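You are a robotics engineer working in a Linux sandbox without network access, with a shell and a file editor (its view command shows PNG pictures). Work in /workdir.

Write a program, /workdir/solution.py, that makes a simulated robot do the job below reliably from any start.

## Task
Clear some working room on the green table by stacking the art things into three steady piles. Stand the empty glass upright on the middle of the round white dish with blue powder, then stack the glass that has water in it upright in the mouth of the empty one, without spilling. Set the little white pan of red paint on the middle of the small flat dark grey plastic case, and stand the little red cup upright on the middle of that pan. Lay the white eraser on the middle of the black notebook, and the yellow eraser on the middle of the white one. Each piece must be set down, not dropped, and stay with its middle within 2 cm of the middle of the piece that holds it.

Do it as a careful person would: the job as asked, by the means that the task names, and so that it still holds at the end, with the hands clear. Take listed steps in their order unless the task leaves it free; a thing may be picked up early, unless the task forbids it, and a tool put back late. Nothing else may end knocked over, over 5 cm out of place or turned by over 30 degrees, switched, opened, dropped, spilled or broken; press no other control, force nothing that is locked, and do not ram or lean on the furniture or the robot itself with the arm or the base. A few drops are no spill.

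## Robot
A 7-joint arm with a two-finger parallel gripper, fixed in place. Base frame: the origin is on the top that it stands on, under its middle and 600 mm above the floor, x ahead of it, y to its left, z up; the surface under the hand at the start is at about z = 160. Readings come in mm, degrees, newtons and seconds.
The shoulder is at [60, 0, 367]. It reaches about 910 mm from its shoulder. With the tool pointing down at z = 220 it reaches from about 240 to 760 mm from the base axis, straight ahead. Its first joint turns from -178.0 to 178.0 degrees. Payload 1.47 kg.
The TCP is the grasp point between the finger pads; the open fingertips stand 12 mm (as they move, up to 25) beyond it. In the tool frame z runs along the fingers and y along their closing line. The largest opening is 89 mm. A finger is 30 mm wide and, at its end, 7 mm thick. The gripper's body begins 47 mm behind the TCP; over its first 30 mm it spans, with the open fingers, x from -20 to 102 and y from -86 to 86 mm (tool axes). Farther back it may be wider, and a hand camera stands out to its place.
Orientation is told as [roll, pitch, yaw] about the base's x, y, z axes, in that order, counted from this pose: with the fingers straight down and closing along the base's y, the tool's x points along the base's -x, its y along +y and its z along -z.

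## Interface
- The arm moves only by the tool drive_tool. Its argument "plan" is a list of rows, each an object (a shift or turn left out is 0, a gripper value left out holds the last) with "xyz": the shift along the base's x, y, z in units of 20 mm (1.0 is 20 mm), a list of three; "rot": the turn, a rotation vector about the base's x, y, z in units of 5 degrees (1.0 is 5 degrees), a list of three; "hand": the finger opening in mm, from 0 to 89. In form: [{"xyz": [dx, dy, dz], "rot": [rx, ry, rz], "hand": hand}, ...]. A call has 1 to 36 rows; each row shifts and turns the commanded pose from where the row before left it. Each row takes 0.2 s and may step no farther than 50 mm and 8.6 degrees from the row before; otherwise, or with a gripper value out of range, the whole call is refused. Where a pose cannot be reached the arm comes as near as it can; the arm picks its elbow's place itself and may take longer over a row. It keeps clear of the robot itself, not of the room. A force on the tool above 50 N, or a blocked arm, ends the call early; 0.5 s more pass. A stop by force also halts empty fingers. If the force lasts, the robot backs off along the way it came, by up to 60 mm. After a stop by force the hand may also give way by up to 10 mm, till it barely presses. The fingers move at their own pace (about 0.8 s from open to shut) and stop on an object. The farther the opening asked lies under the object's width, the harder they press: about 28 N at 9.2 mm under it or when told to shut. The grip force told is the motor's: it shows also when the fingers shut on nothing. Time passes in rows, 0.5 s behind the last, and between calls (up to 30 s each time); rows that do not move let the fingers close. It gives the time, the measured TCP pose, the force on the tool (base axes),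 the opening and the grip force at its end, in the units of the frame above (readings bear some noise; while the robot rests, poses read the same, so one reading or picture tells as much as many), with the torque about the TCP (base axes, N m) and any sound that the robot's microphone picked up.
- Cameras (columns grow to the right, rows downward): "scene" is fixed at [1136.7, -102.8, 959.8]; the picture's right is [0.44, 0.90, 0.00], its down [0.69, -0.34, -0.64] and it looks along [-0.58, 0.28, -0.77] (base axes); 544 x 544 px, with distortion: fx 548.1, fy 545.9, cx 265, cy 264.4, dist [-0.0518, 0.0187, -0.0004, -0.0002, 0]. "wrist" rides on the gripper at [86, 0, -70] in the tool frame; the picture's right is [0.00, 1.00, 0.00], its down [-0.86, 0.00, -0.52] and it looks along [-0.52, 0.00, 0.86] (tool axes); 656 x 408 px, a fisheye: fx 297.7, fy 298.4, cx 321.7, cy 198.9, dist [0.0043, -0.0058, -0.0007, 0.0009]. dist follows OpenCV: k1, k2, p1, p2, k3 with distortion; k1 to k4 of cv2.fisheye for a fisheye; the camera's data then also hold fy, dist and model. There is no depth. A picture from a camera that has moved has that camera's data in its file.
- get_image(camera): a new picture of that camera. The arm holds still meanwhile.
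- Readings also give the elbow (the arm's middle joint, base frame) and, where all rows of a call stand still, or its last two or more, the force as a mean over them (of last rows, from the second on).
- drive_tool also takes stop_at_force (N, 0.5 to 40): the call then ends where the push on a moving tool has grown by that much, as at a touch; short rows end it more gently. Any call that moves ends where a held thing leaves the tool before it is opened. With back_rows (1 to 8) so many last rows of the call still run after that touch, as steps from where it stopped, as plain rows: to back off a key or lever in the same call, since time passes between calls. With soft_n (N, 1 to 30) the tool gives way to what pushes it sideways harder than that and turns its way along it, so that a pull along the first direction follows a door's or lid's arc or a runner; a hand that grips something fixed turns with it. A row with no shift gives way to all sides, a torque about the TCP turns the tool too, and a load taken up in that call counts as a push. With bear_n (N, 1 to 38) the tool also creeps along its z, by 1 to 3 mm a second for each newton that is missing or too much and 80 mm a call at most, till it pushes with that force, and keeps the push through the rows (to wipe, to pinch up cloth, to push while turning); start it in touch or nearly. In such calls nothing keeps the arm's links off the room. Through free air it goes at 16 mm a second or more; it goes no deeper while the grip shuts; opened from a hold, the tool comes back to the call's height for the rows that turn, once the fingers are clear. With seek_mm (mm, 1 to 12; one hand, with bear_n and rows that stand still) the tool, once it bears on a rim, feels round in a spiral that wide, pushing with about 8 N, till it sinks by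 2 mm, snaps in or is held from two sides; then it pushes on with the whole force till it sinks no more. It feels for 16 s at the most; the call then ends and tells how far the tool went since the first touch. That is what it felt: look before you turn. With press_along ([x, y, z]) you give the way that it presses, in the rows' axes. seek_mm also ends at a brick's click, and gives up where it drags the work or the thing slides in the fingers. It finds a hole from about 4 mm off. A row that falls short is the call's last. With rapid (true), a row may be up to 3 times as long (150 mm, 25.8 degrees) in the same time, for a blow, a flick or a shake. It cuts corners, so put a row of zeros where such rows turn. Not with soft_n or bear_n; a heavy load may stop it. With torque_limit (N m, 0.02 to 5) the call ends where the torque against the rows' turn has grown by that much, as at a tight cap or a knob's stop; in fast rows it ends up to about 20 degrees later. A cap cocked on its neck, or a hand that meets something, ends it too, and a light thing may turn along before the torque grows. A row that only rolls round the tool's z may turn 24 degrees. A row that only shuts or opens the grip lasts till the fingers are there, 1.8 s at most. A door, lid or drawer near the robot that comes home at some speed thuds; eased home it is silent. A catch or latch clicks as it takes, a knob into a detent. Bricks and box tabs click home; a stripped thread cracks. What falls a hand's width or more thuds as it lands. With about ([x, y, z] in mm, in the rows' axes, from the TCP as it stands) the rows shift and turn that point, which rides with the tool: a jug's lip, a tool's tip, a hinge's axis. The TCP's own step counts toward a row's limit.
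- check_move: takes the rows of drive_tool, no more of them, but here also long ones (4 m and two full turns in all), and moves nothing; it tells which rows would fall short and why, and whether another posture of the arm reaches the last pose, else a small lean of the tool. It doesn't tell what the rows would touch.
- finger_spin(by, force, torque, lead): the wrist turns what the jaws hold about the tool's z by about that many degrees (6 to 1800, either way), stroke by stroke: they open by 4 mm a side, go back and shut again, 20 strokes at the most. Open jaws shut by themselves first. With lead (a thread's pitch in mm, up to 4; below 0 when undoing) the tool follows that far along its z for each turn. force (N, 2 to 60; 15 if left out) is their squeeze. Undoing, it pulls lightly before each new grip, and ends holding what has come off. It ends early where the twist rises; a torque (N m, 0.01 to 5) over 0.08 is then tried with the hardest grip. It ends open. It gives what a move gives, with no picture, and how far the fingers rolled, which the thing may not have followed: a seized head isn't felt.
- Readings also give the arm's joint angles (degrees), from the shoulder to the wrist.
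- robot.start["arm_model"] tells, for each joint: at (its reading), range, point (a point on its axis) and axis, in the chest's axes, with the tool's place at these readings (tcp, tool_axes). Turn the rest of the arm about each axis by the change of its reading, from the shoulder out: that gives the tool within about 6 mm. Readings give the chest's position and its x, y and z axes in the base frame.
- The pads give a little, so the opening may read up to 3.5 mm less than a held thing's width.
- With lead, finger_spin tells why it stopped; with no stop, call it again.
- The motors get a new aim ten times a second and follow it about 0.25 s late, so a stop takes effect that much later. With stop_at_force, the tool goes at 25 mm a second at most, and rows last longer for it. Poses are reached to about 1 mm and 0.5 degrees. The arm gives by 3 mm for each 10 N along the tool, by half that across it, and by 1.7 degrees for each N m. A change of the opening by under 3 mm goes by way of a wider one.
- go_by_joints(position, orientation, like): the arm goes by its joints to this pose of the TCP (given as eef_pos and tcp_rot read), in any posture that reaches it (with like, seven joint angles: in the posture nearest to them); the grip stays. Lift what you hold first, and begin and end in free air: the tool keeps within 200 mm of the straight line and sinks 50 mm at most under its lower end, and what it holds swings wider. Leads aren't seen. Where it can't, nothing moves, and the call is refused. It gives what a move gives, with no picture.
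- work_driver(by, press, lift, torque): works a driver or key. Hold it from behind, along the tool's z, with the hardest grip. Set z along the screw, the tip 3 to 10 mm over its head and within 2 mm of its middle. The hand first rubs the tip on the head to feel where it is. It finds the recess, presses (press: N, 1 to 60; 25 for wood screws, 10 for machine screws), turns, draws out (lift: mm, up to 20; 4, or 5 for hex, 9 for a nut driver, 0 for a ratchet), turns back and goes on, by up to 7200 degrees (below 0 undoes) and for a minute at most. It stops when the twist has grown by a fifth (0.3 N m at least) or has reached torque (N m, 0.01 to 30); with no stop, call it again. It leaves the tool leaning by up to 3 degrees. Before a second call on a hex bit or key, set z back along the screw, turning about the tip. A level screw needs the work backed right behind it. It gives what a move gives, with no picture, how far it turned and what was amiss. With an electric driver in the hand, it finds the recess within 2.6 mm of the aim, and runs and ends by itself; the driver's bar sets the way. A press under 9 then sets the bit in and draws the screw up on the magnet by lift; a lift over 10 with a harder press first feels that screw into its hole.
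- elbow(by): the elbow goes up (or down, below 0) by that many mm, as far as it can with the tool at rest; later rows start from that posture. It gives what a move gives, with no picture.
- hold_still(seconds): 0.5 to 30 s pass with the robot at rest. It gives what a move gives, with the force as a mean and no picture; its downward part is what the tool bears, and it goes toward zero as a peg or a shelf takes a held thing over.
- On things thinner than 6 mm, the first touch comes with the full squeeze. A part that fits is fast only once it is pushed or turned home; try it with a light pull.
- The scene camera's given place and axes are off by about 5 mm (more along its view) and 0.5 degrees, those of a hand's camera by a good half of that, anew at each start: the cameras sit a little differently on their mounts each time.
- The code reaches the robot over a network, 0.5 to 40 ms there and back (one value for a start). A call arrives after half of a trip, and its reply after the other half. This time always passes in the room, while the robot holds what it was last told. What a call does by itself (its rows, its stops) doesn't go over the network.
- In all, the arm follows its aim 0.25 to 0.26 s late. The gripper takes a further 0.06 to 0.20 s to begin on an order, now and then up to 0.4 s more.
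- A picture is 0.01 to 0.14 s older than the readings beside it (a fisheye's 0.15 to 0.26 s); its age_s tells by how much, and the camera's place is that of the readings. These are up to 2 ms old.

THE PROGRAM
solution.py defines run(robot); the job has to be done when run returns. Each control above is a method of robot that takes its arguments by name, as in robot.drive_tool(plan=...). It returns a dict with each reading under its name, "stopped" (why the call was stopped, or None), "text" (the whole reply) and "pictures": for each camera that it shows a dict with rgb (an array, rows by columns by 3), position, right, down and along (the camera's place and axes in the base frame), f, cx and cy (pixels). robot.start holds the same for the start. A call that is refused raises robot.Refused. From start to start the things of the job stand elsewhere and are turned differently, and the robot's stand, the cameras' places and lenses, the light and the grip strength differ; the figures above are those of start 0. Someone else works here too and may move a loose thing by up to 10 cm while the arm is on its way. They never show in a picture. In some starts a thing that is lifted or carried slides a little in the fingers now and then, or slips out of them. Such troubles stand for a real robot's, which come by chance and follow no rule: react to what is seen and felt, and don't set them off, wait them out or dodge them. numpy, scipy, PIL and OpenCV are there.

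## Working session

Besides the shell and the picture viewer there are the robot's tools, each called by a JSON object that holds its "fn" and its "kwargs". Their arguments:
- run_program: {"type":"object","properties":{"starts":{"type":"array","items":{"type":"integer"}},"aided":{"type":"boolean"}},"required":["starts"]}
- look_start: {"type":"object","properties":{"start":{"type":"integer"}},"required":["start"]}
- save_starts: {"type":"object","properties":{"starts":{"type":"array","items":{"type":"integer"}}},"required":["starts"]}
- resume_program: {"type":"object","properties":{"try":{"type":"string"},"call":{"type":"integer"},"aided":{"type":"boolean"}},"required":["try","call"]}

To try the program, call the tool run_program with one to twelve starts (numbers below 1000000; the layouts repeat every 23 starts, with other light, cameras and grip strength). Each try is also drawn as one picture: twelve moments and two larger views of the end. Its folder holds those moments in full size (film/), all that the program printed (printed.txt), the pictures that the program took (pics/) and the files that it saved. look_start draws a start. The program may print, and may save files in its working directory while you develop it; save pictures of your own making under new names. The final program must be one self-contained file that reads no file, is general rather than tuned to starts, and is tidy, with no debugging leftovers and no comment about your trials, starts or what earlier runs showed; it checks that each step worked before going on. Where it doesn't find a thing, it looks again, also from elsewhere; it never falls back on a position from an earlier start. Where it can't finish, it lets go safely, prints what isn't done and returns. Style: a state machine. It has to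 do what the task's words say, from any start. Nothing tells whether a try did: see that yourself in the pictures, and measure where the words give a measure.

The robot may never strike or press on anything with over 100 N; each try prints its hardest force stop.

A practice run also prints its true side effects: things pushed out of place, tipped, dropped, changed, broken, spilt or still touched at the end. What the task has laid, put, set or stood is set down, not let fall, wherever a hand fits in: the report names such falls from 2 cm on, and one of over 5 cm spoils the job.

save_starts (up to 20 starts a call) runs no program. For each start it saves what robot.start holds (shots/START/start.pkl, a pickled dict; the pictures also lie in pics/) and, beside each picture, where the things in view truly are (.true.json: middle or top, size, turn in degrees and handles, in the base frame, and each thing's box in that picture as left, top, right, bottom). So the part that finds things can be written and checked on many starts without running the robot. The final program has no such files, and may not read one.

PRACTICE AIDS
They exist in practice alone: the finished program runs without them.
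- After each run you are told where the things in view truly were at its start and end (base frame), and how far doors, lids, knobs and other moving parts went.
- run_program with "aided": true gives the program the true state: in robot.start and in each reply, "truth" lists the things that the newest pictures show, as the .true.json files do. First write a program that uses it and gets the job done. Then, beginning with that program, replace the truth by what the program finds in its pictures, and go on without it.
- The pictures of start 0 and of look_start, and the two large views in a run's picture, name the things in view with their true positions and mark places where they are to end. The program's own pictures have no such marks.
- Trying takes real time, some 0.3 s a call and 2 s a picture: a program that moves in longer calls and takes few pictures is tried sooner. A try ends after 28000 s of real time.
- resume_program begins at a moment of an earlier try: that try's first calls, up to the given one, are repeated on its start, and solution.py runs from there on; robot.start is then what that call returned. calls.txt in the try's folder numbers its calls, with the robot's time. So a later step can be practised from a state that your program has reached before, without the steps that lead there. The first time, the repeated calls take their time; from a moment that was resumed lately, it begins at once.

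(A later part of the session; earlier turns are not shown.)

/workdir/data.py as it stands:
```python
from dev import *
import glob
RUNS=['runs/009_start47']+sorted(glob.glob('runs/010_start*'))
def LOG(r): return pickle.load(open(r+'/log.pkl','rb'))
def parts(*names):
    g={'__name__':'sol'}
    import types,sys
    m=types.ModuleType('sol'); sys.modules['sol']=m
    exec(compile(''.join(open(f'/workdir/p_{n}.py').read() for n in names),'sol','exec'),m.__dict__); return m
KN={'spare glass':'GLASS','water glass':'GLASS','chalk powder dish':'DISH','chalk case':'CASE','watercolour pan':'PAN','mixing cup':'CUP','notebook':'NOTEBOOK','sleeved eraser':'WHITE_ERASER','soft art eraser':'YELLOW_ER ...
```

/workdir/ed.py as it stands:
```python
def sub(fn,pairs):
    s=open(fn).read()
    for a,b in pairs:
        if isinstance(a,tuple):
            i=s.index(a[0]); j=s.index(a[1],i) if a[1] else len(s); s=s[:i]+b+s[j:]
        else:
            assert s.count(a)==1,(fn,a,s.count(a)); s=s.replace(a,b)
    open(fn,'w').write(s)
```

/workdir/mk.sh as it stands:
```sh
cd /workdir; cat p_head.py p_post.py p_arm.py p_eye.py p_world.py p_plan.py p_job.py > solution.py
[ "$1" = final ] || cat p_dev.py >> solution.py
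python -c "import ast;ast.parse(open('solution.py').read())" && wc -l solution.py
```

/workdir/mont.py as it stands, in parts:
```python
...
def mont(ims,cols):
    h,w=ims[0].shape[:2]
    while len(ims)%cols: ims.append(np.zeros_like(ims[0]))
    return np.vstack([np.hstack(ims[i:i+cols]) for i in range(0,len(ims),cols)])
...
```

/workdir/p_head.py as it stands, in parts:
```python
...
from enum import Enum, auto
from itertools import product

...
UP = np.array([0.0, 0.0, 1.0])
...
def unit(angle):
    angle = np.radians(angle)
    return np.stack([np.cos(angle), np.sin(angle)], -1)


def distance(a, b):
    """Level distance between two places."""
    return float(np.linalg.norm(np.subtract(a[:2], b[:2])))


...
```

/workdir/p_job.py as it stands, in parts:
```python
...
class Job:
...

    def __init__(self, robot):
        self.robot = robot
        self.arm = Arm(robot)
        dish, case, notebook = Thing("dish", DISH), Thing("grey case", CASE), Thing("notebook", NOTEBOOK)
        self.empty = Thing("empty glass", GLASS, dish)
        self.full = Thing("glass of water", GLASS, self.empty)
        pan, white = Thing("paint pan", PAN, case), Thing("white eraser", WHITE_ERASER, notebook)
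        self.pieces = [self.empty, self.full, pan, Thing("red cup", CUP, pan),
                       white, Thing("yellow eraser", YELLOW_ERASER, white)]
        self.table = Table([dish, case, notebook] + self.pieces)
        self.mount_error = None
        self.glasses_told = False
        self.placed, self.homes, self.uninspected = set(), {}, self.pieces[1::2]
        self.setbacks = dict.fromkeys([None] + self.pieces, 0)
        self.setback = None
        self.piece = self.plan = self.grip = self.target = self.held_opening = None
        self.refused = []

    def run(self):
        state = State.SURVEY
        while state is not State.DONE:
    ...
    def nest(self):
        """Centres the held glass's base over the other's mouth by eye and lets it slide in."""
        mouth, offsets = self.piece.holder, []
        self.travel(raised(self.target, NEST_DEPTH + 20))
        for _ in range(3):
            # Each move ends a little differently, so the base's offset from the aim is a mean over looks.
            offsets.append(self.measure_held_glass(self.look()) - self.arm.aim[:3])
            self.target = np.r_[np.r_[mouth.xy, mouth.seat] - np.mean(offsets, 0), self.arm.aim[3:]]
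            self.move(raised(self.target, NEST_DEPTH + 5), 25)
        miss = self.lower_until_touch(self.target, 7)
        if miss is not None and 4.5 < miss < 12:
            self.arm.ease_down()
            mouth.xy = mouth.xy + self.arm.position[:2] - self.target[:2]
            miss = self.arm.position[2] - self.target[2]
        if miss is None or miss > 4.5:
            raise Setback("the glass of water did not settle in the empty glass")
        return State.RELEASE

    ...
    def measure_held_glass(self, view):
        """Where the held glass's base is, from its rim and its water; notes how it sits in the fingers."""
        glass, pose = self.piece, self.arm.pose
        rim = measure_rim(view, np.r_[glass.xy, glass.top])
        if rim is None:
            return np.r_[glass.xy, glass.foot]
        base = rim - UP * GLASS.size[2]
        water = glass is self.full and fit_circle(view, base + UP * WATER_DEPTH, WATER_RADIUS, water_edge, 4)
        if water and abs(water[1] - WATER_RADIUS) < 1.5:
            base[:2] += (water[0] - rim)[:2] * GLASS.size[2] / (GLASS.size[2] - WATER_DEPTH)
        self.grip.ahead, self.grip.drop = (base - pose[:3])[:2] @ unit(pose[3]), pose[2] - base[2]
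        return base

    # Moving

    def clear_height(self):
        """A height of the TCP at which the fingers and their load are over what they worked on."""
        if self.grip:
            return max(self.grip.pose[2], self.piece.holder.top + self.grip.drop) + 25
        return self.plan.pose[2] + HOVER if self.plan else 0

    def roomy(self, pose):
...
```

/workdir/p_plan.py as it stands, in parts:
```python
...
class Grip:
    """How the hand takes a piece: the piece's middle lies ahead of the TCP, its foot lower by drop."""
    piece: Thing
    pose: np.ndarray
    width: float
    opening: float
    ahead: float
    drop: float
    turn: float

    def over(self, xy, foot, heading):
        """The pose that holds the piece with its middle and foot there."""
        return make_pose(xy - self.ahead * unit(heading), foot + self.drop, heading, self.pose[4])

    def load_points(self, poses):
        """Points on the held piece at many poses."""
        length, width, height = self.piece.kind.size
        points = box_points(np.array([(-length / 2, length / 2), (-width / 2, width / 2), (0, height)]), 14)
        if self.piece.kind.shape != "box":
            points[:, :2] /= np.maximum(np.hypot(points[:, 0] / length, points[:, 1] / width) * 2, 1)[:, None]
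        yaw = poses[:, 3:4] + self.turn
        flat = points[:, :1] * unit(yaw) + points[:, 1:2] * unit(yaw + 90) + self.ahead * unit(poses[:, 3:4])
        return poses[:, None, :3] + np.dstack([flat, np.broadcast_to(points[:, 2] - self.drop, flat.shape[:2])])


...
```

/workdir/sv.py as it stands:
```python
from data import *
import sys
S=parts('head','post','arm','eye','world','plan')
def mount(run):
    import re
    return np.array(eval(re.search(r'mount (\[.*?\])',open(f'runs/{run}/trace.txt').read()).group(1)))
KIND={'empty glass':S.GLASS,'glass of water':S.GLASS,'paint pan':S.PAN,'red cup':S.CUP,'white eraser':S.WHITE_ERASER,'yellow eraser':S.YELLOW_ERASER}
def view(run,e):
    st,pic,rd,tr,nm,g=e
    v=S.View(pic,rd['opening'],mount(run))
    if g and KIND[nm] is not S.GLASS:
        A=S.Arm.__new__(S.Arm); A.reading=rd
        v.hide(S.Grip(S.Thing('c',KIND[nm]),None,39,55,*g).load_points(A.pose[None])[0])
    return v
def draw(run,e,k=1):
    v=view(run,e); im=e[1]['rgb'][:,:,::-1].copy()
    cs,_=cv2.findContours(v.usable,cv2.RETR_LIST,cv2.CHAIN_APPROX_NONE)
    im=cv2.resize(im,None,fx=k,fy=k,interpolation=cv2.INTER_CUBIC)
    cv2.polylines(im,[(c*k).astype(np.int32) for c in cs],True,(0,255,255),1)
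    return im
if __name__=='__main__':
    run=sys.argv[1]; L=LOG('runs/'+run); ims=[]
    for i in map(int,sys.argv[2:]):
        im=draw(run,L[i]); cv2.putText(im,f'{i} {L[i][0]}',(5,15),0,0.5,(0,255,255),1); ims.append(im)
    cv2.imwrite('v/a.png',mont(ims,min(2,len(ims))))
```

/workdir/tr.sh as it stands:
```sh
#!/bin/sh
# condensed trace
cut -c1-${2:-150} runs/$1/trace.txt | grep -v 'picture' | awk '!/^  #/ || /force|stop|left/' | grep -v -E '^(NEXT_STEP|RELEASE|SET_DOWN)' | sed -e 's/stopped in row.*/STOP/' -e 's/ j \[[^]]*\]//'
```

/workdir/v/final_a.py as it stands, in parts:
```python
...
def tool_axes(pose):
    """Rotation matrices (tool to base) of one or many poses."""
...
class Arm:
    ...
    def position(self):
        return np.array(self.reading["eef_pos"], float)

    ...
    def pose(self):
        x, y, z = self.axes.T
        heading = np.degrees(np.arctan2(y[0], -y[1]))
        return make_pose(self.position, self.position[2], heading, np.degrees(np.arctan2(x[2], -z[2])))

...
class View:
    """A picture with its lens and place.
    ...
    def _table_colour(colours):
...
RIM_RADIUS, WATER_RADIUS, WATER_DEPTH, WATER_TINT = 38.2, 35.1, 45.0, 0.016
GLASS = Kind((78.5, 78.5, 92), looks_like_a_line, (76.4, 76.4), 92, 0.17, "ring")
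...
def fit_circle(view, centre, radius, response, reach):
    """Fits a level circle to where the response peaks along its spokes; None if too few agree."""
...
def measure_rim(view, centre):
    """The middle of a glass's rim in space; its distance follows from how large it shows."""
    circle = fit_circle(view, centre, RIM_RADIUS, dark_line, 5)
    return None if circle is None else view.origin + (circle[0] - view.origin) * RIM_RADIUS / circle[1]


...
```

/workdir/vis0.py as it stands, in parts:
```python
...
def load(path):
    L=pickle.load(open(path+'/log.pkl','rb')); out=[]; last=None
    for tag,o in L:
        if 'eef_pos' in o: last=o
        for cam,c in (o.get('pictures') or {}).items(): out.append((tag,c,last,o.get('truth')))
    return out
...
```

```bash
cd /workdir && cat > t.py <<'EOF'
from sv import *
for r in sorted(glob.glob('runs/01[3678]_*')):
    run=r[5:]; out=[]; lean=0
    for e in LOG(r):
        st,pic,rd,tr,nm,g=e
        if nm!='glass of water' or st not in('carry','nest') or not g: continue
        v=view(run,e); z=v.tool_axes[:,2]; lean=np.degrees(np.arccos(-z[2])); h=z[:2]/np.linalg.norm(z[:2])
        rim=S.measure_rim(v,v.tool_place+np.r_[g[0]*h,92-g[1]])
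        if rim is None: out.append(st[0]+' norim'); continue
        w=S.fit_circle(v,rim-[0,0,47],35.1,S.water_edge,4)
        out.append(st[0]+(' none' if not w else ' %.2f(%.1f,%.1f)'%(w[1],(w[0]-rim)[:2]@h,(w[0]-rim)[:2]@[-h[1],h[0]])))
    print(run[-8:],round(lean),' '.join(out[:5]))
EOF
OMP_NUM_THREADS=1 python t.py
```

```text
_start71 55 c 35.21(0.1,-0.2) c 34.25(0.1,-0.1) c 35.24(0.2,-0.1) c 35.18(0.1,0.0) c none
_start72 35 c 35.06(-0.0,-0.2) n 35.03(0.0,-0.2) n 33.31(2.1,-0.8) n 33.28(2.3,-0.6)
_start73 35 c 35.03(0.6,0.1) n 34.95(0.7,-0.2) n 33.41(2.8,-0.2) n 33.33(2.8,-0.2) n 34.94(0.6,-0.2)
_start74 50 c 35.25(0.2,0.1) n 34.84(-0.0,-0.0) n 35.07(0.0,-0.0) n 35.09(-0.0,-0.0) n 35.02(0.0,-0.0)
_start75 50 c 35.20(-0.3,-0.6) n 34.62(-0.1,-0.2) n 34.89(-0.3,-0.1) n 34.87(-0.3,-0.1)
_start76 50 c 35.29(-0.2,-0.4) n 34.74(0.0,-0.4) n 35.02(-0.1,-0.4) n 35.04(-0.1,-0.4) n 34.97(0.4,-0.4)
_start77 50 c 35.16(0.2,-0.2) n 34.59(0.3,-0.3) n 34.88(0.1,-0.0) n 34.83(0.1,-0.0)
_start78 50 c 35.26(0.2,0.0) n 34.67(0.7,0.4) n 35.01(0.7,0.4) n 35.03(0.4,0.2)
_start79 50 c 35.22(-0.2,0.1) n 34.60(0.1,-0.0) n 34.94(-0.0,0.0) n 34.95(-0.0,0.1)
_start80 50 c 34.72(0.7,-0.5)
_start81 50 c 35.20(0.3,-0.5) n 34.51(0.6,-0.7) n 34.80(0.4,-0.6) n 34.81(0.5,-0.6)
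_start82 50 c 35.25(0.3,0.8) n 34.68(0.6,0.2) n 34.94(0.5,-0.1) n 34.94(0.5,-0.0)
_start83 0 
_start84 50 c 35.10(-0.1,0.2) c 35.10(-0.1,0.2) n 34.89(-0.0,-0.0) n 34.84(-0.5,0.2) n 34.86(-0.5,0.1)
_start85 50 c 35.25(0.2,0.1) n 34.60(0.5,-0.2) n 34.81(0.3,-0.1) n 34.79(0.3,-0.2)
_start86 50 c 35.09(0.2,0.2) n 34.62(0.3,-0.0) n 34.84(-0.2,-0.0) n 34.84(-0.1,-0.0)
_start87 50 c 35.15(-0.0,0.3) n 34.61(0.2,0.3) n 34.88(0.2,0.5) n 34.87(0.2,0.5)
_start88 50 c 35.29(0.0,-0.4) n 34.64(0.4,-0.5) n 34.94(0.4,-0.7) n 34.95(0.2,-0.7)
_start89 50 c 35.21(-0.1,0.3) n 34.67(-0.1,0.1) n 34.91(-0.0,0.1) n 34.94(-0.0,0.1)
_start90 35 c 35.02(0.3,-0.2) n 34.96(0.5,-0.4) n 33.25(2.6,-0.3) n 33.24(2.6,-0.6)
_start91 40 c 35.08(0.2,0.5) n 33.20(2.5,0.9) n 34.57(0.9,0.6) n 34.57(0.9,0.5)
_start94 55 c 35.21(-0.3,0.5) c 34.95(-0.0,0.5) c 35.25(-0.1,0.0) n 34.94(-0.4,0.4) n 34.97(-0.6,0.2)
start116 50 c 35.21(0.5,0.5) n 34.62(0.5,0.4) n 34.85(0.4,0.4) n 34.85(0.4,0.4)
start118 35 c 35.04(0.2,0.1) n 35.01(0.3,0.1) n 34.96(0.4,-0.1) n 34.97(0.4,-0.0)
start119 35 c 35.00(0.6,-0.1) n 34.96(0.7,-0.2) n 34.98(0.6,-0.2) n 34.95(0.6,-0.2)
start122 50 c 35.27(0.3,0.3) n 34.61(0.6,0.4) n 34.98(0.5,0.0) n 34.96(0.5,0.0)
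start126 50 c 35.28(-0.1,0.4) n 34.56(0.2,-0.3) n 34.83(0.1,-0.3) n 34.84(0.1,-0.4)
start128 50 c 34.99(0.1,0.2) n 34.57(0.4,-0.2) n 34.78(0.5,-0.0) n 34.76(0.5,-0.1)
start129 50 c 35.22(0.2,-0.2) n 34.51(0.7,-0.2) n 34.86(0.6,-0.1) n 34.84(0.6,-0.1)
start130 50 c 35.02(0.1,0.0) n 34.61(0.6,-0.0) n 34.72(-0.1,0.0) n 34.69(0.1,-0.2)
start133 50 c 35.17(0.1,0.0) n 34.53(0.5,0.3) n 34.82(0.4,0.3) n 34.79(0.4,0.3)
start135 50 c 35.24(-0.1,-0.3) n 34.60(0.2,-0.4) n 34.89(0.2,-0.4) n 34.88(0.2,-0.4)
start136 35 c 35.00(0.3,-0.1) n 34.94(0.4,-0.0) n 33.19(2.9,-0.3) n 33.23(2.7,-0.4)
start137 40 c 35.06(0.5,0.0) n 33.28(3.0,0.3) n 34.50(1.5,0.1) n 34.51(1.5,0.0)
start140 50 c 35.16(0.5,0.1) n 35.59(0.7,0.3) n 34.84(0.4,0.2) n 34.82(0.4,0.2)
start143 50 c 35.26(-0.3,0.1) n 34.65(0.1,0.2) n 34.93(0.2,0.5) n 34.92(0.2,0.5)
start147 50 c 35.26(-0.2,0.8) n 34.76(0.2,0.3) n 35.06(0.1,0.4) n 35.07(0.1,0.4)
```

```bash
cd /workdir && cat > t.py <<'EOF'
from ed import sub
sub('p_head.py',[('from itertools import product','from itertools import cycle, product')])
sub('p_plan.py',[
('''    """How the hand takes a piece: the piece's middle lies ahead of the TCP, its foot lower by drop."""
''','''    """How the hand takes a piece: the piece's middle lies ahead of the TCP, its foot lower by drop.

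    The slant is how far a held glass's base stands off from under its rim.
    """
'''),
('''    turn: float

''','''    turn: float
    slant: tuple = (0.0, 0.0)

''')])
sub('p_job.py',[
('''
    def __init__(self, robot):
''','''    # Where one attempt after another aims, round the measured middle of the empty glass's mouth.
    NEST_AIMS = ((0, 0), (0, 0), (2, 0), (-2, 0), (0, 2), (0, -2))

    def __init__(self, robot):
'''),
('''        self.refused = []

''','''        self.refused = []
        self.nest_aims = cycle(self.NEST_AIMS)

'''),
('''        mouth, offsets = self.piece.holder, []
''','''        mouth, offsets = self.piece.holder, []
        middle = mouth.xy + next(self.nest_aims)
'''),
('np.r_[np.r_[mouth.xy, mouth.seat] - np.mean','np.r_[np.r_[middle, mouth.seat] - np.mean'),
('mouth.xy = mouth.xy + self.arm.position[:2]','mouth.xy = middle + self.arm.position[:2]'),
(('        glass, pose = self.piece, self.arm.pose\n        rim =','    # Moving'),'''        glass, grip, pose = self.piece, self.grip, self.arm.pose
        rim = measure_rim(view, np.r_[glass.xy - grip.slant, glass.top])
        if rim is None:
            return np.r_[glass.xy, glass.foot]
        base = rim - UP * GLASS.size[2]
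        # Straight over the pile, the powder's blue would be taken for the water's.
        if glass is self.full and distance(glass.xy, self.empty.xy) > GLASS.size[0]:
            water = fit_circle(view, base + UP * WATER_DEPTH, WATER_RADIUS, water_edge, 4)
            if water and abs(water[1] - WATER_RADIUS) < 0.6:
                grip.slant = (water[0] - rim)[:2] * GLASS.size[2] / (GLASS.size[2] - WATER_DEPTH)
        base[:2] += grip.slant
        grip.ahead, grip.drop = (base - pose[:3])[:2] @ unit(pose[3]), pose[2] - base[2]
        return base

'''),
])
EOF
python t.py && sh mk.sh && OMP_NUM_THREADS=1 python sim.py 0 22
```

```text
1334 solution.py
22  50/0 45/20 0/-32 0/12 0/-18 0/77 room (2, 'take', 'glass of water') shaky (0.0, 'tell_glasses', 'empty glass') len 6574 high 168 t 18  
```

{"fn": "run_program", "kwargs": {"starts": [160,164,165,159], "aided": true}}

```text
start 160: the program ran to its end; ended at 325 s after 133 calls; force stops 0; side effects: none; picture: runs/020_start160/film.png
truly, at the start (base frame, mm): spare glass middle [753.0, 292.0, 206.0], turned -21.0 degrees; chalk powder dish middle [881.0, 187.0, 165.0], turned 11.0 degrees; water glass middle [846.0, 23.0, 206.0], turned 153.0 degrees; watercolour pan middle [489.0, 241.0, 166.0], turned 178.0 degrees; chalk case middle [566.0, 252.0, 165.0], turned 107.0 degrees; mixing cup middle [397.0, 174.0, 170.0], turned 139.0 degrees; sleeved eraser middle [638.0, 192.0, 166.0], turned 180.0 degrees; notebook middle [519.0, 460.0, 167.0], turned 9.0 degrees; soft art eraser middle [530.0, 109.0, 166.0], turned 180.0 degrees
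truly, at the end (base frame, mm): spare glass middle [879.0, 189.0, 215.0], turned -31.0 degrees; chalk powder dish middle [881.0, 187.0, 165.0], turned 11.0 degrees; water glass middle [880.0, 189.0, 288.0], turned 165.0 degrees; watercolour pan middle [566.0, 252.0, 178.0], turned -72.0 degrees; chalk case middle [566.0, 252.0, 165.0], turned 107.0 degrees; mixing cup middle [567.0, 249.0, 193.0], turned -68.0 degrees; sleeved eraser middle [520.0, 460.0, 179.0], turned -81.0 degrees; notebook middle [519.0, 460.0, 167.0], turned 9.0 degrees; soft art eraser middle [519.0, 460.0, 191.0], turned 99.0 degrees; electric pencil sharpener plug middle [450.0, -5.0, 175.0], turned 180.0 degrees; electric pencil sharpener cord middle [545.0, 34.0, 168.0]; chalk case lid middle [566.0, 252.0, 171.0], turned to -0.0 degrees (shut 0.0, open 140.0); electric pencil sharpener middle [700.0, 5.0, 216.0], turned 180.0 degrees; light box power button middle [445.0, -95.0, 182.0], slid to -0.0 (shut 0.0, open 2.0); shavings drawer middle [700.0, 27.0, 186.0], turned 180.0 degrees
truly, parts that move: chalk case lid turns from 0 (shut) to 140 (open) degrees: -0 at the start, -0 to -0 on the way, -0 at the end; light box power button slides from 0 (shut) to 2 (open) mm: -0 at the start, -0 to -0 on the way, -0 at the end
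SET_DOWN: the white eraser did not meet the notebook at the right height
All three piles stand.
pics 33 real 616 cpu 73

start 164: the program ran to its end; ended at 65 s after 26 calls; force stops 0; side effects: none; picture: runs/020_start164/film.png
truly, at the start (base frame, mm): spare glass middle [806.0, 337.0, 206.0], turned 32.0 degrees; chalk powder dish middle [728.0, 202.0, 165.0], turned -115.0 degrees; water glass middle [853.0, 45.0, 206.0], turned -147.0 degrees; watercolour pan middle [421.0, 175.0, 166.0], turned -66.0 degrees; chalk case middle [580.0, 281.0, 165.0], turned 105.0 degrees; mixing cup middle [446.0, 276.0, 170.0], turned 56.0 degrees; sleeved eraser middle [574.0, 159.0, 166.0], turned 180.0 degrees; notebook middle [494.0, 460.0, 167.0], turned -28.0 degrees; soft art eraser middle [421.0, 109.0, 166.0], turned 180.0 degrees; chalk case lid middle [580.0, 281.0, 171.0], turned to -0.0 degrees (shut 0.0, open 140.0)
truly, at the end (base frame, mm): spare glass middle [806.0, 337.0, 206.0], turned 32.0 degrees; chalk powder dish middle [728.0, 202.0, 165.0], turned -115.0 degrees; water glass middle [853.0, 45.0, 206.0], turned -147.0 degrees; watercolour pan middle [421.0, 175.0, 166.0], turned -66.0 degrees; chalk case middle [580.0, 281.0, 165.0], turned 105.0 degrees; mixing cup middle [446.0, 276.0, 170.0], turned 56.0 degrees; sleeved eraser middle [574.0, 159.0, 166.0], turned 180.0 degrees; notebook middle [494.0, 460.0, 167.0], turned -28.0 degrees; soft art eraser middle [421.0, 109.0, 166.0], turned 180.0 degrees; electric pencil sharpener plug middle [450.0, 45.0, 175.0], turned 180.0 degrees; light box power button middle [445.0, -45.0, 182.0], slid to -0.0 (shut 0.0, open 2.0); electric pencil sharpener cord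 middle [545.0, 84.0, 168.0]; chalk case lid middle [580.0, 281.0, 171.0], turned to -0.0 degrees (shut 0.0, open 140.0); electric pencil sharpener middle [700.0, 55.0, 216.0], turned 180.0 degrees; shavings drawer middle [700.0, 77.0, 186.0], turned 180.0 degrees
truly, parts that move: chalk case lid turns from 0 (shut) to 140 (open) degrees: -0 at the start, -0 to -0 on the way, -0 at the end; light box power button slides from 0 (shut) to 2 (open) mm: -0 at the start, -0 to -0 on the way, -0 at the end; spray bottle trigger turns from 0 (shut) to 20 (open) degrees: -0 at the start, -0 to -0 on the way, -0 at the end
Traceback (most recent call last):
  File "solution.py", line 1330, in run
    try: job.run()
         ~~~~~~~^^
  File "solution.py", line 936, in run
    state = getattr(self, state.name.lower())()
  File "solution.py", line 1299, in g
    try: out=f()
             ~^^
  File "solution.py", line 969, in survey
    self.table.map_fixtures(views)
    ~~~~~~~~~~~~~~~~~~~~~~~^^^^^^^
  File "solution.py", line 642, in map_fixtures
    allowed = cv2.fillConvexPoly(np.zeros(green.shape, np.uint8), hull, 1) > 0
              ~~~~~~~~~~~~~~~~~~^^^^^^^^^^^^^^^^^^^^^^^^^^^^^^^^^^^^^^^^^^
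cv2.error: OpenCV(4.12.0) /io/opencv/modules/imgproc/src/drawing.cpp:2404: error: (-215:Assertion failed) points.checkVector(2, CV_32S) >= 0 in function 'fillConvexPoly'


pics 12 real 181 cpu 54

start 165: the program ran to its end; ended at 294 s after 125 calls; force stops 0; side effects: none; picture: runs/020_start165/film.png
truly, at the start (base frame, mm): spare glass middle [639.0, 261.0, 206.0], turned 115.0 degrees; chalk powder dish middle [806.0, 322.0, 165.0], turned -138.0 degrees; water glass middle [862.0, 69.0, 206.0], turned -173.0 degrees; watercolour pan middle [392.0, 294.0, 166.0], turned -94.0 degrees; chalk case middle [534.0, 313.0, 165.0], turned -128.0 degrees; mixing cup middle [458.0, 209.0, 170.0], turned -179.0 degrees; sleeved eraser middle [619.0, 159.0, 166.0], turned 180.0 degrees; notebook middle [471.0, 519.0, 167.0], turned 52.0 degrees; soft art eraser middle [400.0, 144.0, 166.0], turned 180.0 degrees; chalk case lid middle [534.0, 313.0, 171.0], turned to -0.0 degrees (shut 0.0, open 140.0)
truly, at the end (base frame, mm): spare glass middle [802.0, 320.0, 215.0], turned 113.0 degrees; chalk powder dish middle [806.0, 322.0, 165.0], turned -138.0 degrees; water glass middle [802.0, 321.0, 290.0], turned -154.0 degrees; watercolour pan middle [533.0, 314.0, 178.0], turned -129.0 degrees; chalk case middle [534.0, 313.0, 165.0], turned -128.0 degrees; mixing cup middle [534.0, 317.0, 193.0], turned -125.0 degrees; sleeved eraser middle [472.0, 521.0, 179.0], turned 142.0 degrees; notebook middle [471.0, 519.0, 167.0], turned 52.0 degrees; soft art eraser middle [474.0, 521.0, 191.0], turned -39.0 degrees; electric pencil sharpener plug middle [450.0, 45.0, 175.0], turned 180.0 degrees; electric pencil sharpener cord middle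 [545.0, 84.0, 168.0]; chalk case lid middle [534.0, 313.0, 171.0], turned to -0.0 degrees (shut 0.0, open 140.0); light box power button middle [445.0, -45.0, 182.0], slid to -0.0 (shut 0.0, open 2.0); electric pencil sharpener middle [700.0, 55.0, 216.0], turned 180.0 degrees; shavings drawer middle [700.0, 77.0, 186.0], turned 180.0 degrees
truly, parts that move: chalk case lid turns from 0 (shut) to 140 (open) degrees: -0 at the start, -0 to -0 on the way, -0 at the end; light box power button slides from 0 (shut) to 2 (open) mm: -0 at the start, -0 to -0 on the way, -0 at the end; pencil tray turns from 0 (shut) to 90 (open) degrees: 90 at the start, 90 to 90 on the way, 90 at the end; tray arm turns from 0 (shut) to 90 (open) degrees: 90 at the start, 90 to 90 on the way, 90 at the end
All three piles stand.
pics 32 real 556 cpu 68

start 159: the program ran to its end; ended at 289 s after 122 calls; force stops 0; side effects: none; picture: runs/020_start159/film.png
truly, at the start (base frame, mm): spare glass middle [680.0, 310.0, 206.0], turned 180.0 degrees; chalk powder dish middle [817.0, 272.0, 165.0], turned 115.0 degrees; water glass middle [809.0, 79.0, 206.0], turned -3.0 degrees; watercolour pan middle [456.0, 261.0, 166.0], turned 20.0 degrees; chalk case middle [595.0, 266.0, 165.0], turned 146.0 degrees; mixing cup middle [570.0, 124.0, 170.0], turned -146.0 degrees; sleeved eraser middle [604.0, 207.0, 166.0], turned 180.0 degrees; notebook middle [598.0, 492.0, 167.0], turned 95.0 degrees; soft art eraser middle [520.0, 279.0, 166.0], turned 180.0 degrees
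truly, at the end (base frame, mm): spare glass middle [817.0, 271.0, 215.0], turned 174.0 degrees; chalk powder dish middle [817.0, 272.0, 165.0], turned 115.0 degrees; water glass middle [817.0, 271.0, 288.0], turned 16.0 degrees; watercolour pan middle [596.0, 267.0, 178.0], turned -33.0 degrees; chalk case middle [595.0, 266.0, 165.0], turned 146.0 degrees; mixing cup middle [597.0, 268.0, 193.0], turned 148.0 degrees; sleeved eraser middle [600.0, 494.0, 179.0], turned -175.0 degrees; notebook middle [598.0, 492.0, 167.0], turned 95.0 degrees; soft art eraser middle [601.0, 495.0, 191.0], turned -174.0 degrees; electric pencil sharpener plug middle [450.0, -5.0, 175.0], turned 180.0 degrees; electric pencil sharpener cord middle [545.0, 34.0, 168.0]; light box power button middle [445.0, -95.0, 182.0], slid to -0.0 (shut 0.0, open 2.0); electric pencil sharpener middle [700.0, 5.0, 216.0], turned 180.0 degrees; chalk case lid middle [595.0, 266.0, 171.0], turned to -0.0 degrees (shut 0.0, open 140.0); shavings drawer middle [700.0, 27.0, 186.0], turned 180.0 degrees
truly, parts that move: light box power button slides from 0 (shut) to 2 (open) mm: -0 at the start, -0 to -0 on the way, -0 at the end; chalk case lid turns from 0 (shut) to 140 (open) degrees: -0 at the start, -0 to -0 on the way, -0 at the end
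All three piles stand.
pics 32 real 553 cpu 71
```

```bash
cd /workdir && cut -c1-150 runs/020_start164/trace.txt | head -8; cat > t.py <<'EOF'
from data import *
S=parts('head','post','arm','eye','world','plan')
L=LOG('runs/020_start164'); M=LOG('runs/017_start118')
cv2.imwrite('v/a.png',mont([e[1]['rgb'][:,:,::-1].copy() for e in (L[1],L[4],M[1],M[4])],2))
for e in L[:6]+M[:3]:
    r,g,b=np.log(e[1]['rgb'].astype(np.float32)+4).transpose(2,0,1); print(S.View._table_colour(np.dstack([g,r-g,b-g])).round(3))
EOF
python t.py; sh tr.sh 020_start160 | grep -B8 -A9 SETBACK | cut -c1-130; grep -h -E 'base|miss' runs/020_start1{60,65,59}/trace.txt | grep -A1 base | cut -c1-120
```

```text
SURVEY 
  #1 go_by 3.4 [467.6, 101.4, 470.3] F [0.0, 1.2, -0.7] op 88.7 j [14.0, -28.0, 0.0, 128.0, 0.0, 59.0, -1.0]   
  #2 drive 4.1 [467.5, 101.9, 470.4] F [0.3, 0.0, 0.4] op 88.7 j [14.0, -28.0, 0.0, 128.0, 0.0, 59.0, -1.0]   
  #3 drive 6.4 [398.6, 247.9, 469.1] F [0.3, -0.1, 0.6] op 88.7 j [25.0, -29.0, 9.0, 128.0, 6.0, 59.0, -4.0]   
  #4 picture 0
  #5 drive 8.7 [466.0, 101.2, 469.7] F [0.2, 0.7, 0.2] op 88.7 j [13.0, -29.0, 1.0, 128.0, 0.0, 58.0, -0.0]   
  #6 picture 1
  #7 drive 11.1 [475.7, -58.5, 471.0] F [0.2, 0.4, 0.8] op 88.7 j [1.0, -29.0, -7.0, 128.0, -5.0, 59.0, 4.0]   
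[ 4.7 -0.1 -0.1]
[ 4.7 -0.1 -0.1]
[ 4.7 -0.1 -0.1]
[ 4.7 -0.1 -0.1]
[ 4.7 -0.1 -0.1]
[ 4.7 -0.1 -0.1]
[ 4.9 -0.1 -0.1]
[ 4.8 -0.1 -0.1]
[ 4.7 -0.1 -0.1]
  sight red cup True [568.0, 245.9] 183.0 err [1.0, -3.1] scores [0.72]
APPROACH white eraser
  sight white eraser True [638.0, 191.2] 160.0 err [-0.0, -0.8] scores [0.91]
TAKE white eraser
  plan [638.0, 191.2, 188.0, 0.0, 0.0] w 24 open 40.0 ahead 0 turn 0 room [29.1]
CARRY white eraser
  sight notebook True [519.5, 459.2] 160.0 err [0.5, -0.8] scores [0.86]
  miss False
  SETBACK the white eraser did not meet the notebook at the right height
RECOVER white eraser
CARRY white eraser
  sight notebook True [520.5, 459.2] 160.0 err [1.5, -0.8] scores [0.87]
  #106 drive 268.4 [520.5, 459.9, 200.7] F [0.1, 0.8, 0.1] op 24.1 3.0 STOP
  miss -0.3
CHECK white eraser
  sight white eraser True [520.0, 459.4] 173.0 err [0.0, -0.6] scores [0.66]
  sight notebook True [520.5, 459.2] 160.0 err [1.5, -0.8] scores [0.85]
APPROACH yellow eraser
  base [795.06, 160.04, 211.82] to holder [-84.9, -26.17] tilt [0.0, 0.0] ahead 1.2 drop 79.8
  miss 0.4
  base [793.33, 167.63, 284.75] to holder [-87.96, -20.06] tilt [0.12, 0.47] ahead 0.6 drop 79.3
  base [880.71, 186.62, 280.65] to holder [0.28, -0.5] tilt [0.12, 0.48] ahead 0.8 drop 79.5
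  base [880.55, 188.34, 267.35] to holder [0.12, 1.21] tilt [0.13, 0.47] ahead 0.6 drop 79.2
  base [880.6, 187.18, 265.22] to holder [0.17, 0.05] tilt [0.13, 0.46] ahead 0.6 drop 79.7
  miss 8.1
--
  base [724.39, 289.51, 213.16] to holder [-81.95, -33.17] tilt [0.0, 0.0] ahead -0.1 drop 79.0
  miss 0.4
  base [722.32, 289.75, 288.13] to holder [-83.97, -34.83] tilt [0.58, 0.79] ahead 0.8 drop 78.3
  base [804.35, 324.37, 281.21] to holder [-0.66, 0.47] tilt [0.57, 0.79] ahead 0.4 drop 78.4
  base [805.79, 325.03, 265.23] to holder [0.77, 1.13] tilt [0.57, 0.79] ahead 0.7 drop 78.5
  base [805.93, 324.13, 265.22] to holder [0.92, 0.23] tilt [0.57, 0.79] ahead 0.8 drop 78.5
  miss 7.9
--
  base [735.7, 232.41, 213.44] to holder [-81.86, -38.87] tilt [0.0, 0.0] ahead 0.3 drop 79.1
  miss 0.6
  base [733.26, 242.21, 288.1] to holder [-84.23, -29.22] tilt [0.48, -0.15] ahead 0.4 drop 77.8
  base [818.1, 271.85, 280.48] to holder [0.49, 0.07] tilt [0.48, -0.16] ahead 0.8 drop 77.9
  base [817.25, 272.51, 266.15] to holder [-0.36, 0.73] tilt [0.48, -0.16] ahead 0.9 drop 77.8
  base [817.17, 271.88, 266.29] to holder [-0.44, 0.1] tilt [0.47, -0.14] ahead 0.6 drop 78.0
  miss 1.0
```

View /workdir/v/a.png

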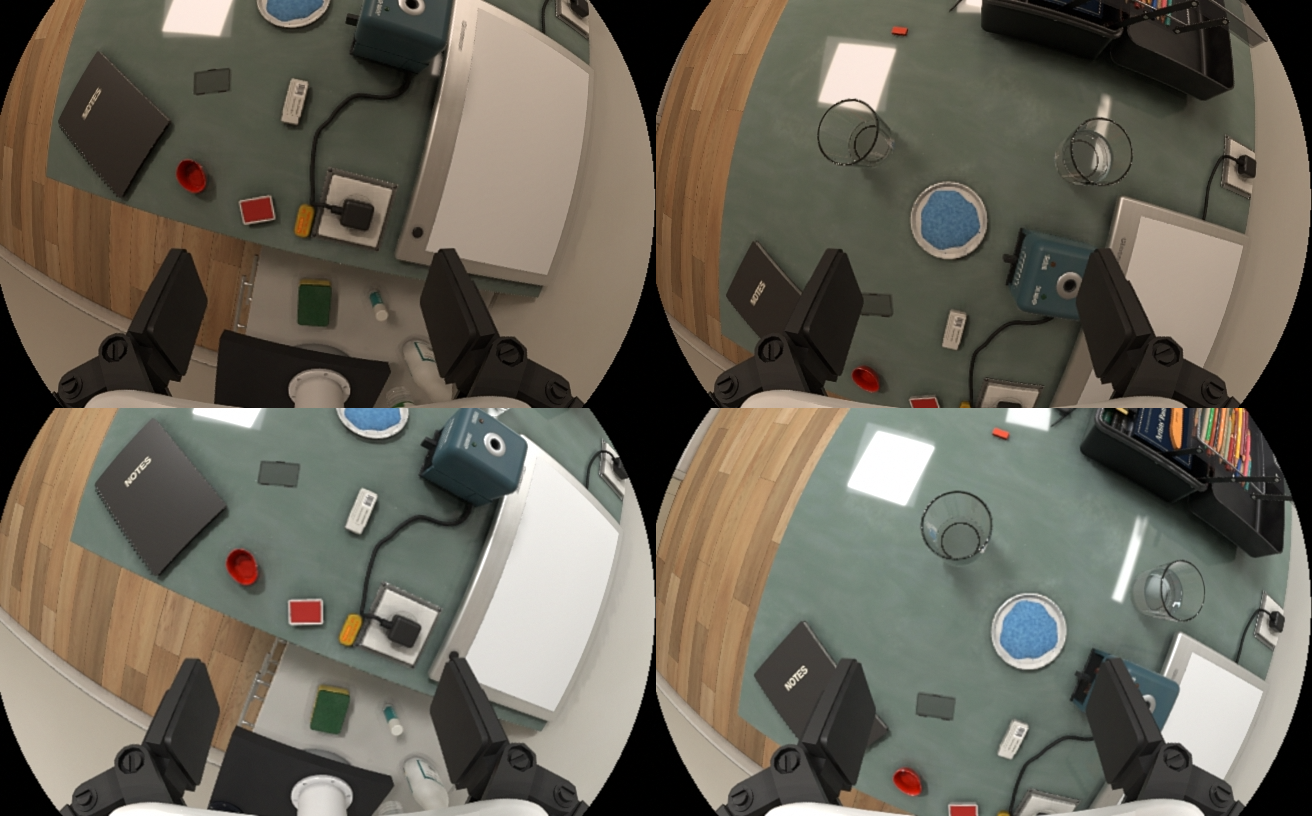

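```bash
cd /workdir && grep -B7 -A14 'miss False' runs/020_start160/trace.txt | grep -v picture | sed -e 's/ j \[[^]]*\]//' | cut -c1-200
```

```text
  #97 drive 239.5 [637.1, 190.0, 248.3] F [0.8, 0.7, -0.5] op 24.1   
  #98 drive 244.4 [519.7, 460.2, 355.6] F [0.0, -0.5, -0.2] op 24.1   
  sight notebook True [519.5, 459.2] 160.0 err [0.5, -0.8] scores [0.86]
SET_DOWN white eraser
  #100 drive 248.4 [518.9, 460.3, 230.6] F [0.4, 0.7, -0.5] op 24.1   
  #101 drive 254.3 [519.3, 460.3, 200.3] F [-0.2, -0.2, 1.6] op 24.1 3.0  
  miss False
  SETBACK the white eraser did not meet the notebook at the right height
RECOVER white eraser
  #102 drive 256.0 [519.1, 459.9, 225.7] F [-0.5, -0.4, -0.3] op 24.1   
CARRY white eraser
  #103 drive 258.6 [519.7, 459.2, 356.4] F [1.0, -0.2, 0.0] op 24.1   
  sight notebook True [520.5, 459.2] 160.0 err [1.5, -0.8] scores [0.87]
SET_DOWN white eraser
  #105 drive 262.5 [521.3, 458.3, 231.2] F [-0.2, 0.8, -0.2] op 24.1   
  #106 drive 268.4 [520.5, 459.9, 200.7] F [0.1, 0.8, 0.1] op 24.1 3.0 stopped in row 27: the force on the tool changed by as much as was asked; the commanded pose now lies on the row's line, as far a
  miss -0.3
RELEASE white eraser
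  #107 drive 269.3 [519.9, 459.0, 200.4] F [-0.3, 0.2, -0.2] op 38.0   
  #108 drive 271.4 [520.6, 458.3, 261.1] F [-0.7, 0.4, -0.3] op 38.0   
```

{"fn": "save_starts", "kwargs": {"starts": [164,200,201,202,203,204,205,206,207,208,209,210,211,212,213,214,215,216,217,218]}}

```text
shots/164: start.pkl, pics/000_scene.true.json, pics/000_wrist.true.json
shots/200: start.pkl, pics/000_scene.true.json, pics/000_wrist.true.json
shots/201: start.pkl, pics/000_scene.true.json, pics/000_wrist.true.json
shots/202: start.pkl, pics/000_scene.true.json, pics/000_wrist.true.json
shots/203: start.pkl, pics/000_scene.true.json, pics/000_wrist.true.json
shots/204: start.pkl, pics/000_scene.true.json, pics/000_wrist.true.json
shots/205: start.pkl, pics/000_scene.true.json, pics/000_wrist.true.json
shots/206: start.pkl, pics/000_scene.true.json, pics/000_wrist.true.json
shots/207: start.pkl, pics/000_scene.true.json, pics/000_wrist.true.json
shots/208: start.pkl, pics/000_scene.true.json, pics/000_wrist.true.json
shots/209: start.pkl, pics/000_scene.true.json, pics/000_wrist.true.json
shots/210: start.pkl, pics/000_scene.true.json, pics/000_wrist.true.json
shots/211: start.pkl, pics/000_scene.true.json, pics/000_wrist.true.json
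shots/212: start.pkl, pics/000_scene.true.json, pics/000_wrist.true.json
shots/213: start.pkl, pics/000_scene.true.json, pics/000_wrist.true.json
shots/214: start.pkl, pics/000_scene.true.json, pics/000_wrist.true.json
shots/215: start.pkl, pics/000_scene.true.json, pics/000_wrist.true.json
shots/216: start.pkl, pics/000_scene.true.json, pics/000_wrist.true.json
shots/217: start.pkl, pics/000_scene.true.json, pics/000_wrist.true.json
shots/218: start.pkl, pics/000_scene.true.json, pics/000_wrist.true.json
```

{"fn": "save_starts", "kwargs": {"starts": [219,220,221,222,223,224,225,226,227,228,229,230,231,232,233,234,235,236,237,238]}}

```text
shots/219: start.pkl, pics/000_scene.true.json, pics/000_wrist.true.json
shots/220: start.pkl, pics/000_scene.true.json, pics/000_wrist.true.json
shots/221: start.pkl, pics/000_scene.true.json, pics/000_wrist.true.json
shots/222: start.pkl, pics/000_scene.true.json, pics/000_wrist.true.json
shots/223: start.pkl, pics/000_scene.true.json, pics/000_wrist.true.json
shots/224: start.pkl, pics/000_scene.true.json, pics/000_wrist.true.json
shots/225: start.pkl, pics/000_scene.true.json, pics/000_wrist.true.json
shots/226: start.pkl, pics/000_scene.true.json, pics/000_wrist.true.json
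shots/227: start.pkl, pics/000_scene.true.json, pics/000_wrist.true.json
shots/228: start.pkl, pics/000_scene.true.json, pics/000_wrist.true.json
shots/229: start.pkl, pics/000_scene.true.json, pics/000_wrist.true.json
shots/230: start.pkl, pics/000_scene.true.json, pics/000_wrist.true.json
shots/231: start.pkl, pics/000_scene.true.json, pics/000_wrist.true.json
shots/232: start.pkl, pics/000_scene.true.json, pics/000_wrist.true.json
shots/233: start.pkl, pics/000_scene.true.json, pics/000_wrist.true.json
shots/234: start.pkl, pics/000_scene.true.json, pics/000_wrist.true.json
shots/235: start.pkl, pics/000_scene.true.json, pics/000_wrist.true.json
shots/236: start.pkl, pics/000_scene.true.json, pics/000_wrist.true.json
shots/237: start.pkl, pics/000_scene.true.json, pics/000_wrist.true.json
shots/238: start.pkl, pics/000_scene.true.json, pics/000_wrist.true.json
```

{"fn": "save_starts", "kwargs": {"starts": [239,240,241,242,243,244,245,246,247,248,249,250,251,252,253,254,255,256,257,258]}}

```text
shots/239: start.pkl, pics/000_scene.true.json, pics/000_wrist.true.json
shots/240: start.pkl, pics/000_scene.true.json, pics/000_wrist.true.json
shots/241: start.pkl, pics/000_scene.true.json, pics/000_wrist.true.json
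shots/242: start.pkl, pics/000_scene.true.json, pics/000_wrist.true.json
shots/243: start.pkl, pics/000_scene.true.json, pics/000_wrist.true.json
shots/244: start.pkl, pics/000_scene.true.json, pics/000_wrist.true.json
shots/245: start.pkl, pics/000_scene.true.json, pics/000_wrist.true.json
shots/246: start.pkl, pics/000_scene.true.json, pics/000_wrist.true.json
shots/247: start.pkl, pics/000_scene.true.json, pics/000_wrist.true.json
shots/248: start.pkl, pics/000_scene.true.json, pics/000_wrist.true.json
shots/249: start.pkl, pics/000_scene.true.json, pics/000_wrist.true.json
shots/250: start.pkl, pics/000_scene.true.json, pics/000_wrist.true.json
shots/251: start.pkl, pics/000_scene.true.json, pics/000_wrist.true.json
shots/252: start.pkl, pics/000_scene.true.json, pics/000_wrist.true.json
shots/253: start.pkl, pics/000_scene.true.json, pics/000_wrist.true.json
shots/254: start.pkl, pics/000_scene.true.json, pics/000_wrist.true.json
shots/255: start.pkl, pics/000_scene.true.json, pics/000_wrist.true.json
shots/256: start.pkl, pics/000_scene.true.json, pics/000_wrist.true.json
shots/257: start.pkl, pics/000_scene.true.json, pics/000_wrist.true.json
shots/258: start.pkl, pics/000_scene.true.json, pics/000_wrist.true.json
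```

{"fn": "save_starts", "kwargs": {"starts": [259,260,261,262,263,264,265,266,267,268,269,270,271,272,273,274,275,276,277,278]}}

```text
shots/259: start.pkl, pics/000_scene.true.json, pics/000_wrist.true.json
shots/260: start.pkl, pics/000_scene.true.json, pics/000_wrist.true.json
shots/261: start.pkl, pics/000_scene.true.json, pics/000_wrist.true.json
shots/262: start.pkl, pics/000_scene.true.json, pics/000_wrist.true.json
shots/263: start.pkl, pics/000_scene.true.json, pics/000_wrist.true.json
shots/264: start.pkl, pics/000_scene.true.json, pics/000_wrist.true.json
shots/265: start.pkl, pics/000_scene.true.json, pics/000_wrist.true.json
shots/266: start.pkl, pics/000_scene.true.json, pics/000_wrist.true.json
shots/267: start.pkl, pics/000_scene.true.json, pics/000_wrist.true.json
shots/268: start.pkl, pics/000_scene.true.json, pics/000_wrist.true.json
shots/269: start.pkl, pics/000_scene.true.json, pics/000_wrist.true.json
shots/270: start.pkl, pics/000_scene.true.json, pics/000_wrist.true.json
shots/271: start.pkl, pics/000_scene.true.json, pics/000_wrist.true.json
shots/272: start.pkl, pics/000_scene.true.json, pics/000_wrist.true.json
shots/273: start.pkl, pics/000_scene.true.json, pics/000_wrist.true.json
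shots/274: start.pkl, pics/000_scene.true.json, pics/000_wrist.true.json
shots/275: start.pkl, pics/000_scene.true.json, pics/000_wrist.true.json
shots/276: start.pkl, pics/000_scene.true.json, pics/000_wrist.true.json
shots/277: start.pkl, pics/000_scene.true.json, pics/000_wrist.true.json
shots/278: start.pkl, pics/000_scene.true.json, pics/000_wrist.true.json
```

{"fn": "save_starts", "kwargs": {"starts": [279,280,281,282,283,284,285,286,287,288,289,290,291,292,293,294,295,296,297,298]}}

```text
shots/279: start.pkl, pics/000_scene.true.json, pics/000_wrist.true.json
shots/280: start.pkl, pics/000_scene.true.json, pics/000_wrist.true.json
shots/281: start.pkl, pics/000_scene.true.json, pics/000_wrist.true.json
shots/282: start.pkl, pics/000_scene.true.json, pics/000_wrist.true.json
shots/283: start.pkl, pics/000_scene.true.json, pics/000_wrist.true.json
shots/284: start.pkl, pics/000_scene.true.json, pics/000_wrist.true.json
shots/285: start.pkl, pics/000_scene.true.json, pics/000_wrist.true.json
shots/286: start.pkl, pics/000_scene.true.json, pics/000_wrist.true.json
shots/287: start.pkl, pics/000_scene.true.json, pics/000_wrist.true.json
shots/288: start.pkl, pics/000_scene.true.json, pics/000_wrist.true.json
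shots/289: start.pkl, pics/000_scene.true.json, pics/000_wrist.true.json
shots/290: start.pkl, pics/000_scene.true.json, pics/000_wrist.true.json
shots/291: start.pkl, pics/000_scene.true.json, pics/000_wrist.true.json
shots/292: start.pkl, pics/000_scene.true.json, pics/000_wrist.true.json
shots/293: start.pkl, pics/000_scene.true.json, pics/000_wrist.true.json
shots/294: start.pkl, pics/000_scene.true.json, pics/000_wrist.true.json
shots/295: start.pkl, pics/000_scene.true.json, pics/000_wrist.true.json
shots/296: start.pkl, pics/000_scene.true.json, pics/000_wrist.true.json
shots/297: start.pkl, pics/000_scene.true.json, pics/000_wrist.true.json
shots/298: start.pkl, pics/000_scene.true.json, pics/000_wrist.true.json
```

{"fn": "save_starts", "kwargs": {"starts": [299,300,301,302,303,304,305,306,307,308,309,310,311,312,313,314,315,316,317,318]}}

```text
shots/299: start.pkl, pics/000_scene.true.json, pics/000_wrist.true.json
shots/300: start.pkl, pics/000_scene.true.json, pics/000_wrist.true.json
shots/301: start.pkl, pics/000_scene.true.json, pics/000_wrist.true.json
shots/302: start.pkl, pics/000_scene.true.json, pics/000_wrist.true.json
shots/303: start.pkl, pics/000_scene.true.json, pics/000_wrist.true.json
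shots/304: start.pkl, pics/000_scene.true.json, pics/000_wrist.true.json
shots/305: start.pkl, pics/000_scene.true.json, pics/000_wrist.true.json
shots/306: start.pkl, pics/000_scene.true.json, pics/000_wrist.true.json
shots/307: start.pkl, pics/000_scene.true.json, pics/000_wrist.true.json
shots/308: start.pkl, pics/000_scene.true.json, pics/000_wrist.true.json
shots/309: start.pkl, pics/000_scene.true.json, pics/000_wrist.true.json
shots/310: start.pkl, pics/000_scene.true.json, pics/000_wrist.true.json
shots/311: start.pkl, pics/000_scene.true.json, pics/000_wrist.true.json
shots/312: start.pkl, pics/000_scene.true.json, pics/000_wrist.true.json
shots/313: start.pkl, pics/000_scene.true.json, pics/000_wrist.true.json
shots/314: start.pkl, pics/000_scene.true.json, pics/000_wrist.true.json
shots/315: start.pkl, pics/000_scene.true.json, pics/000_wrist.true.json
shots/316: start.pkl, pics/000_scene.true.json, pics/000_wrist.true.json
shots/317: start.pkl, pics/000_scene.true.json, pics/000_wrist.true.json
shots/318: start.pkl, pics/000_scene.true.json, pics/000_wrist.true.json
```

```bash
cd /workdir && cat > t.py <<'EOF'
from data import *
np.set_printoptions(precision=3,suppress=True,linewidth=200)
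S=parts('head','post','arm','eye','world','plan')
def cols(p):
    r,g,b=np.log(p['rgb'].astype(np.float32)+4).transpose(2,0,1); return np.dstack([g,r-g,b-g])
def green(colours,pc=90):
    smooth=cv2.blur(colours,(5,5))[::3,::3].reshape(-1,3); lit=smooth[smooth[:,0]>np.log(45)]
    g=-lit[:,1:].sum(1); colour=np.median(lit[g>np.percentile(g,pc)],0); seed=colour
    for reach in (0.07,0.05,0.04,0.03):
        alike=(np.hypot(*(smooth[:,1:]-colour[1:]).T)<reach)&(np.abs(smooth[:,0]-colour[0])<0.5)
        if alike.sum()>200: colour=np.median(smooth[alike],0)
    return colour,alike.mean()
R={}
for d in sorted(glob.glob('shots/*'),key=lambda d:int(d[6:])):
    P=pickle.load(open(d+'/start.pkl','rb'))['pictures']; n=int(d[6:]); row=[]
    for c in('wrist','scene'):
        C=cols(P[c]); new,share=green(C); old=S.View._table_colour(C)
        g=P[c]['rgb'][...,1].astype(np.float32); noise=np.median(np.abs(g-cv2.medianBlur(g,3))[g>50]*1.0+0) ; noise=np.percentile(np.abs(g-cv2.blur(g,(3,3)))[g>50],50)
        lap=np.percentile(np.abs(cv2.Laplacian(cv2.GaussianBlur(g,(0,0),0.7),-1))/(g+30),99.5)
        row+=[*new,share,np.abs(new-old)[1:].max(),noise,lap]
    R[n]=row
pickle.dump(R,open('v/light.pkl','wb'))
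A=np.array(list(R.values())); N=np.array(list(R))
for i,nm in enumerate([c+' '+k for c in('wrist','scene') for k in('light','red','blue','share','diff','noise','sharp')]):
    o=np.argsort(A[:,i]); print(nm,np.percentile(A[:,i],[0,5,50,95,100]),'low',N[o[:4]],'high',N[o[::-1][:6]])
print(np.array(R[164]), (A[:,4]>0.02).sum(), (A[:,11]>0.02).sum(), len(A))
EOF
OMP_NUM_THREADS=1 python t.py
```

```text
wrist light [4.444 4.556 4.729 4.94  5.013] low [289 276 271 308] high [298 204 240 261 313 247]
wrist red [-0.354 -0.147 -0.098 -0.046 -0.01 ] low [299 314 204 282] high [164 255 207  32 219 221]
wrist blue [-0.174 -0.148 -0.098 -0.039  0.029] low [164  30 211 278] high [299 266  18 247 233 241]
wrist share [0.074 0.086 0.137 0.214 0.266] low [313 300 304   4] high [224   8 309  13 249 266]
wrist diff [0.    0.    0.    0.076 0.217] low [0 1 6 5] high [299 164 255 207  32 266]
wrist noise [0.556 0.556 0.667 0.889 1.   ] low [ 2 14 13 10] high [226  36 261 311 300 313]
wrist sharp [0.286 0.354 0.584 0.835 1.116] low [315 285 253   2] high [314 304 241 311 261 242]
scene light [4.492 4.608 4.76  4.917 5.19 ] low [266 233  25 295] high [298 210 262 258  26 281]
scene red [-0.234 -0.161 -0.105 -0.053 -0.031] low [318 259   1  18] high [268 317 229 245 223 225]
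scene blue [-0.171 -0.147 -0.096 -0.036  0.011] low [229 214 317 311] high [318 239 232 233 247   1]
scene share [0.111 0.16  0.266 0.337 0.384] low [239  38 208  30] high [ 35 288 275 237   3 254]
scene diff [0.    0.    0.    0.074 0.114] low [0 2 3 4] high [318 239 268 232 317 229]
scene noise [0.556 0.556 0.667 0.778 0.889] low [  1  27  24 203] high [ 12 261 274 251  26 269]
scene sharp [0.3   0.34  0.458 0.656 0.726] low [241 240 206 300] high [ 36  21 281 291  30 294]
[ 4.638 -0.01  -0.174  0.134  0.11   0.778  0.614  4.705 -0.078 -0.136  0.309  0.     0.667  0.482] 11 11 160
```

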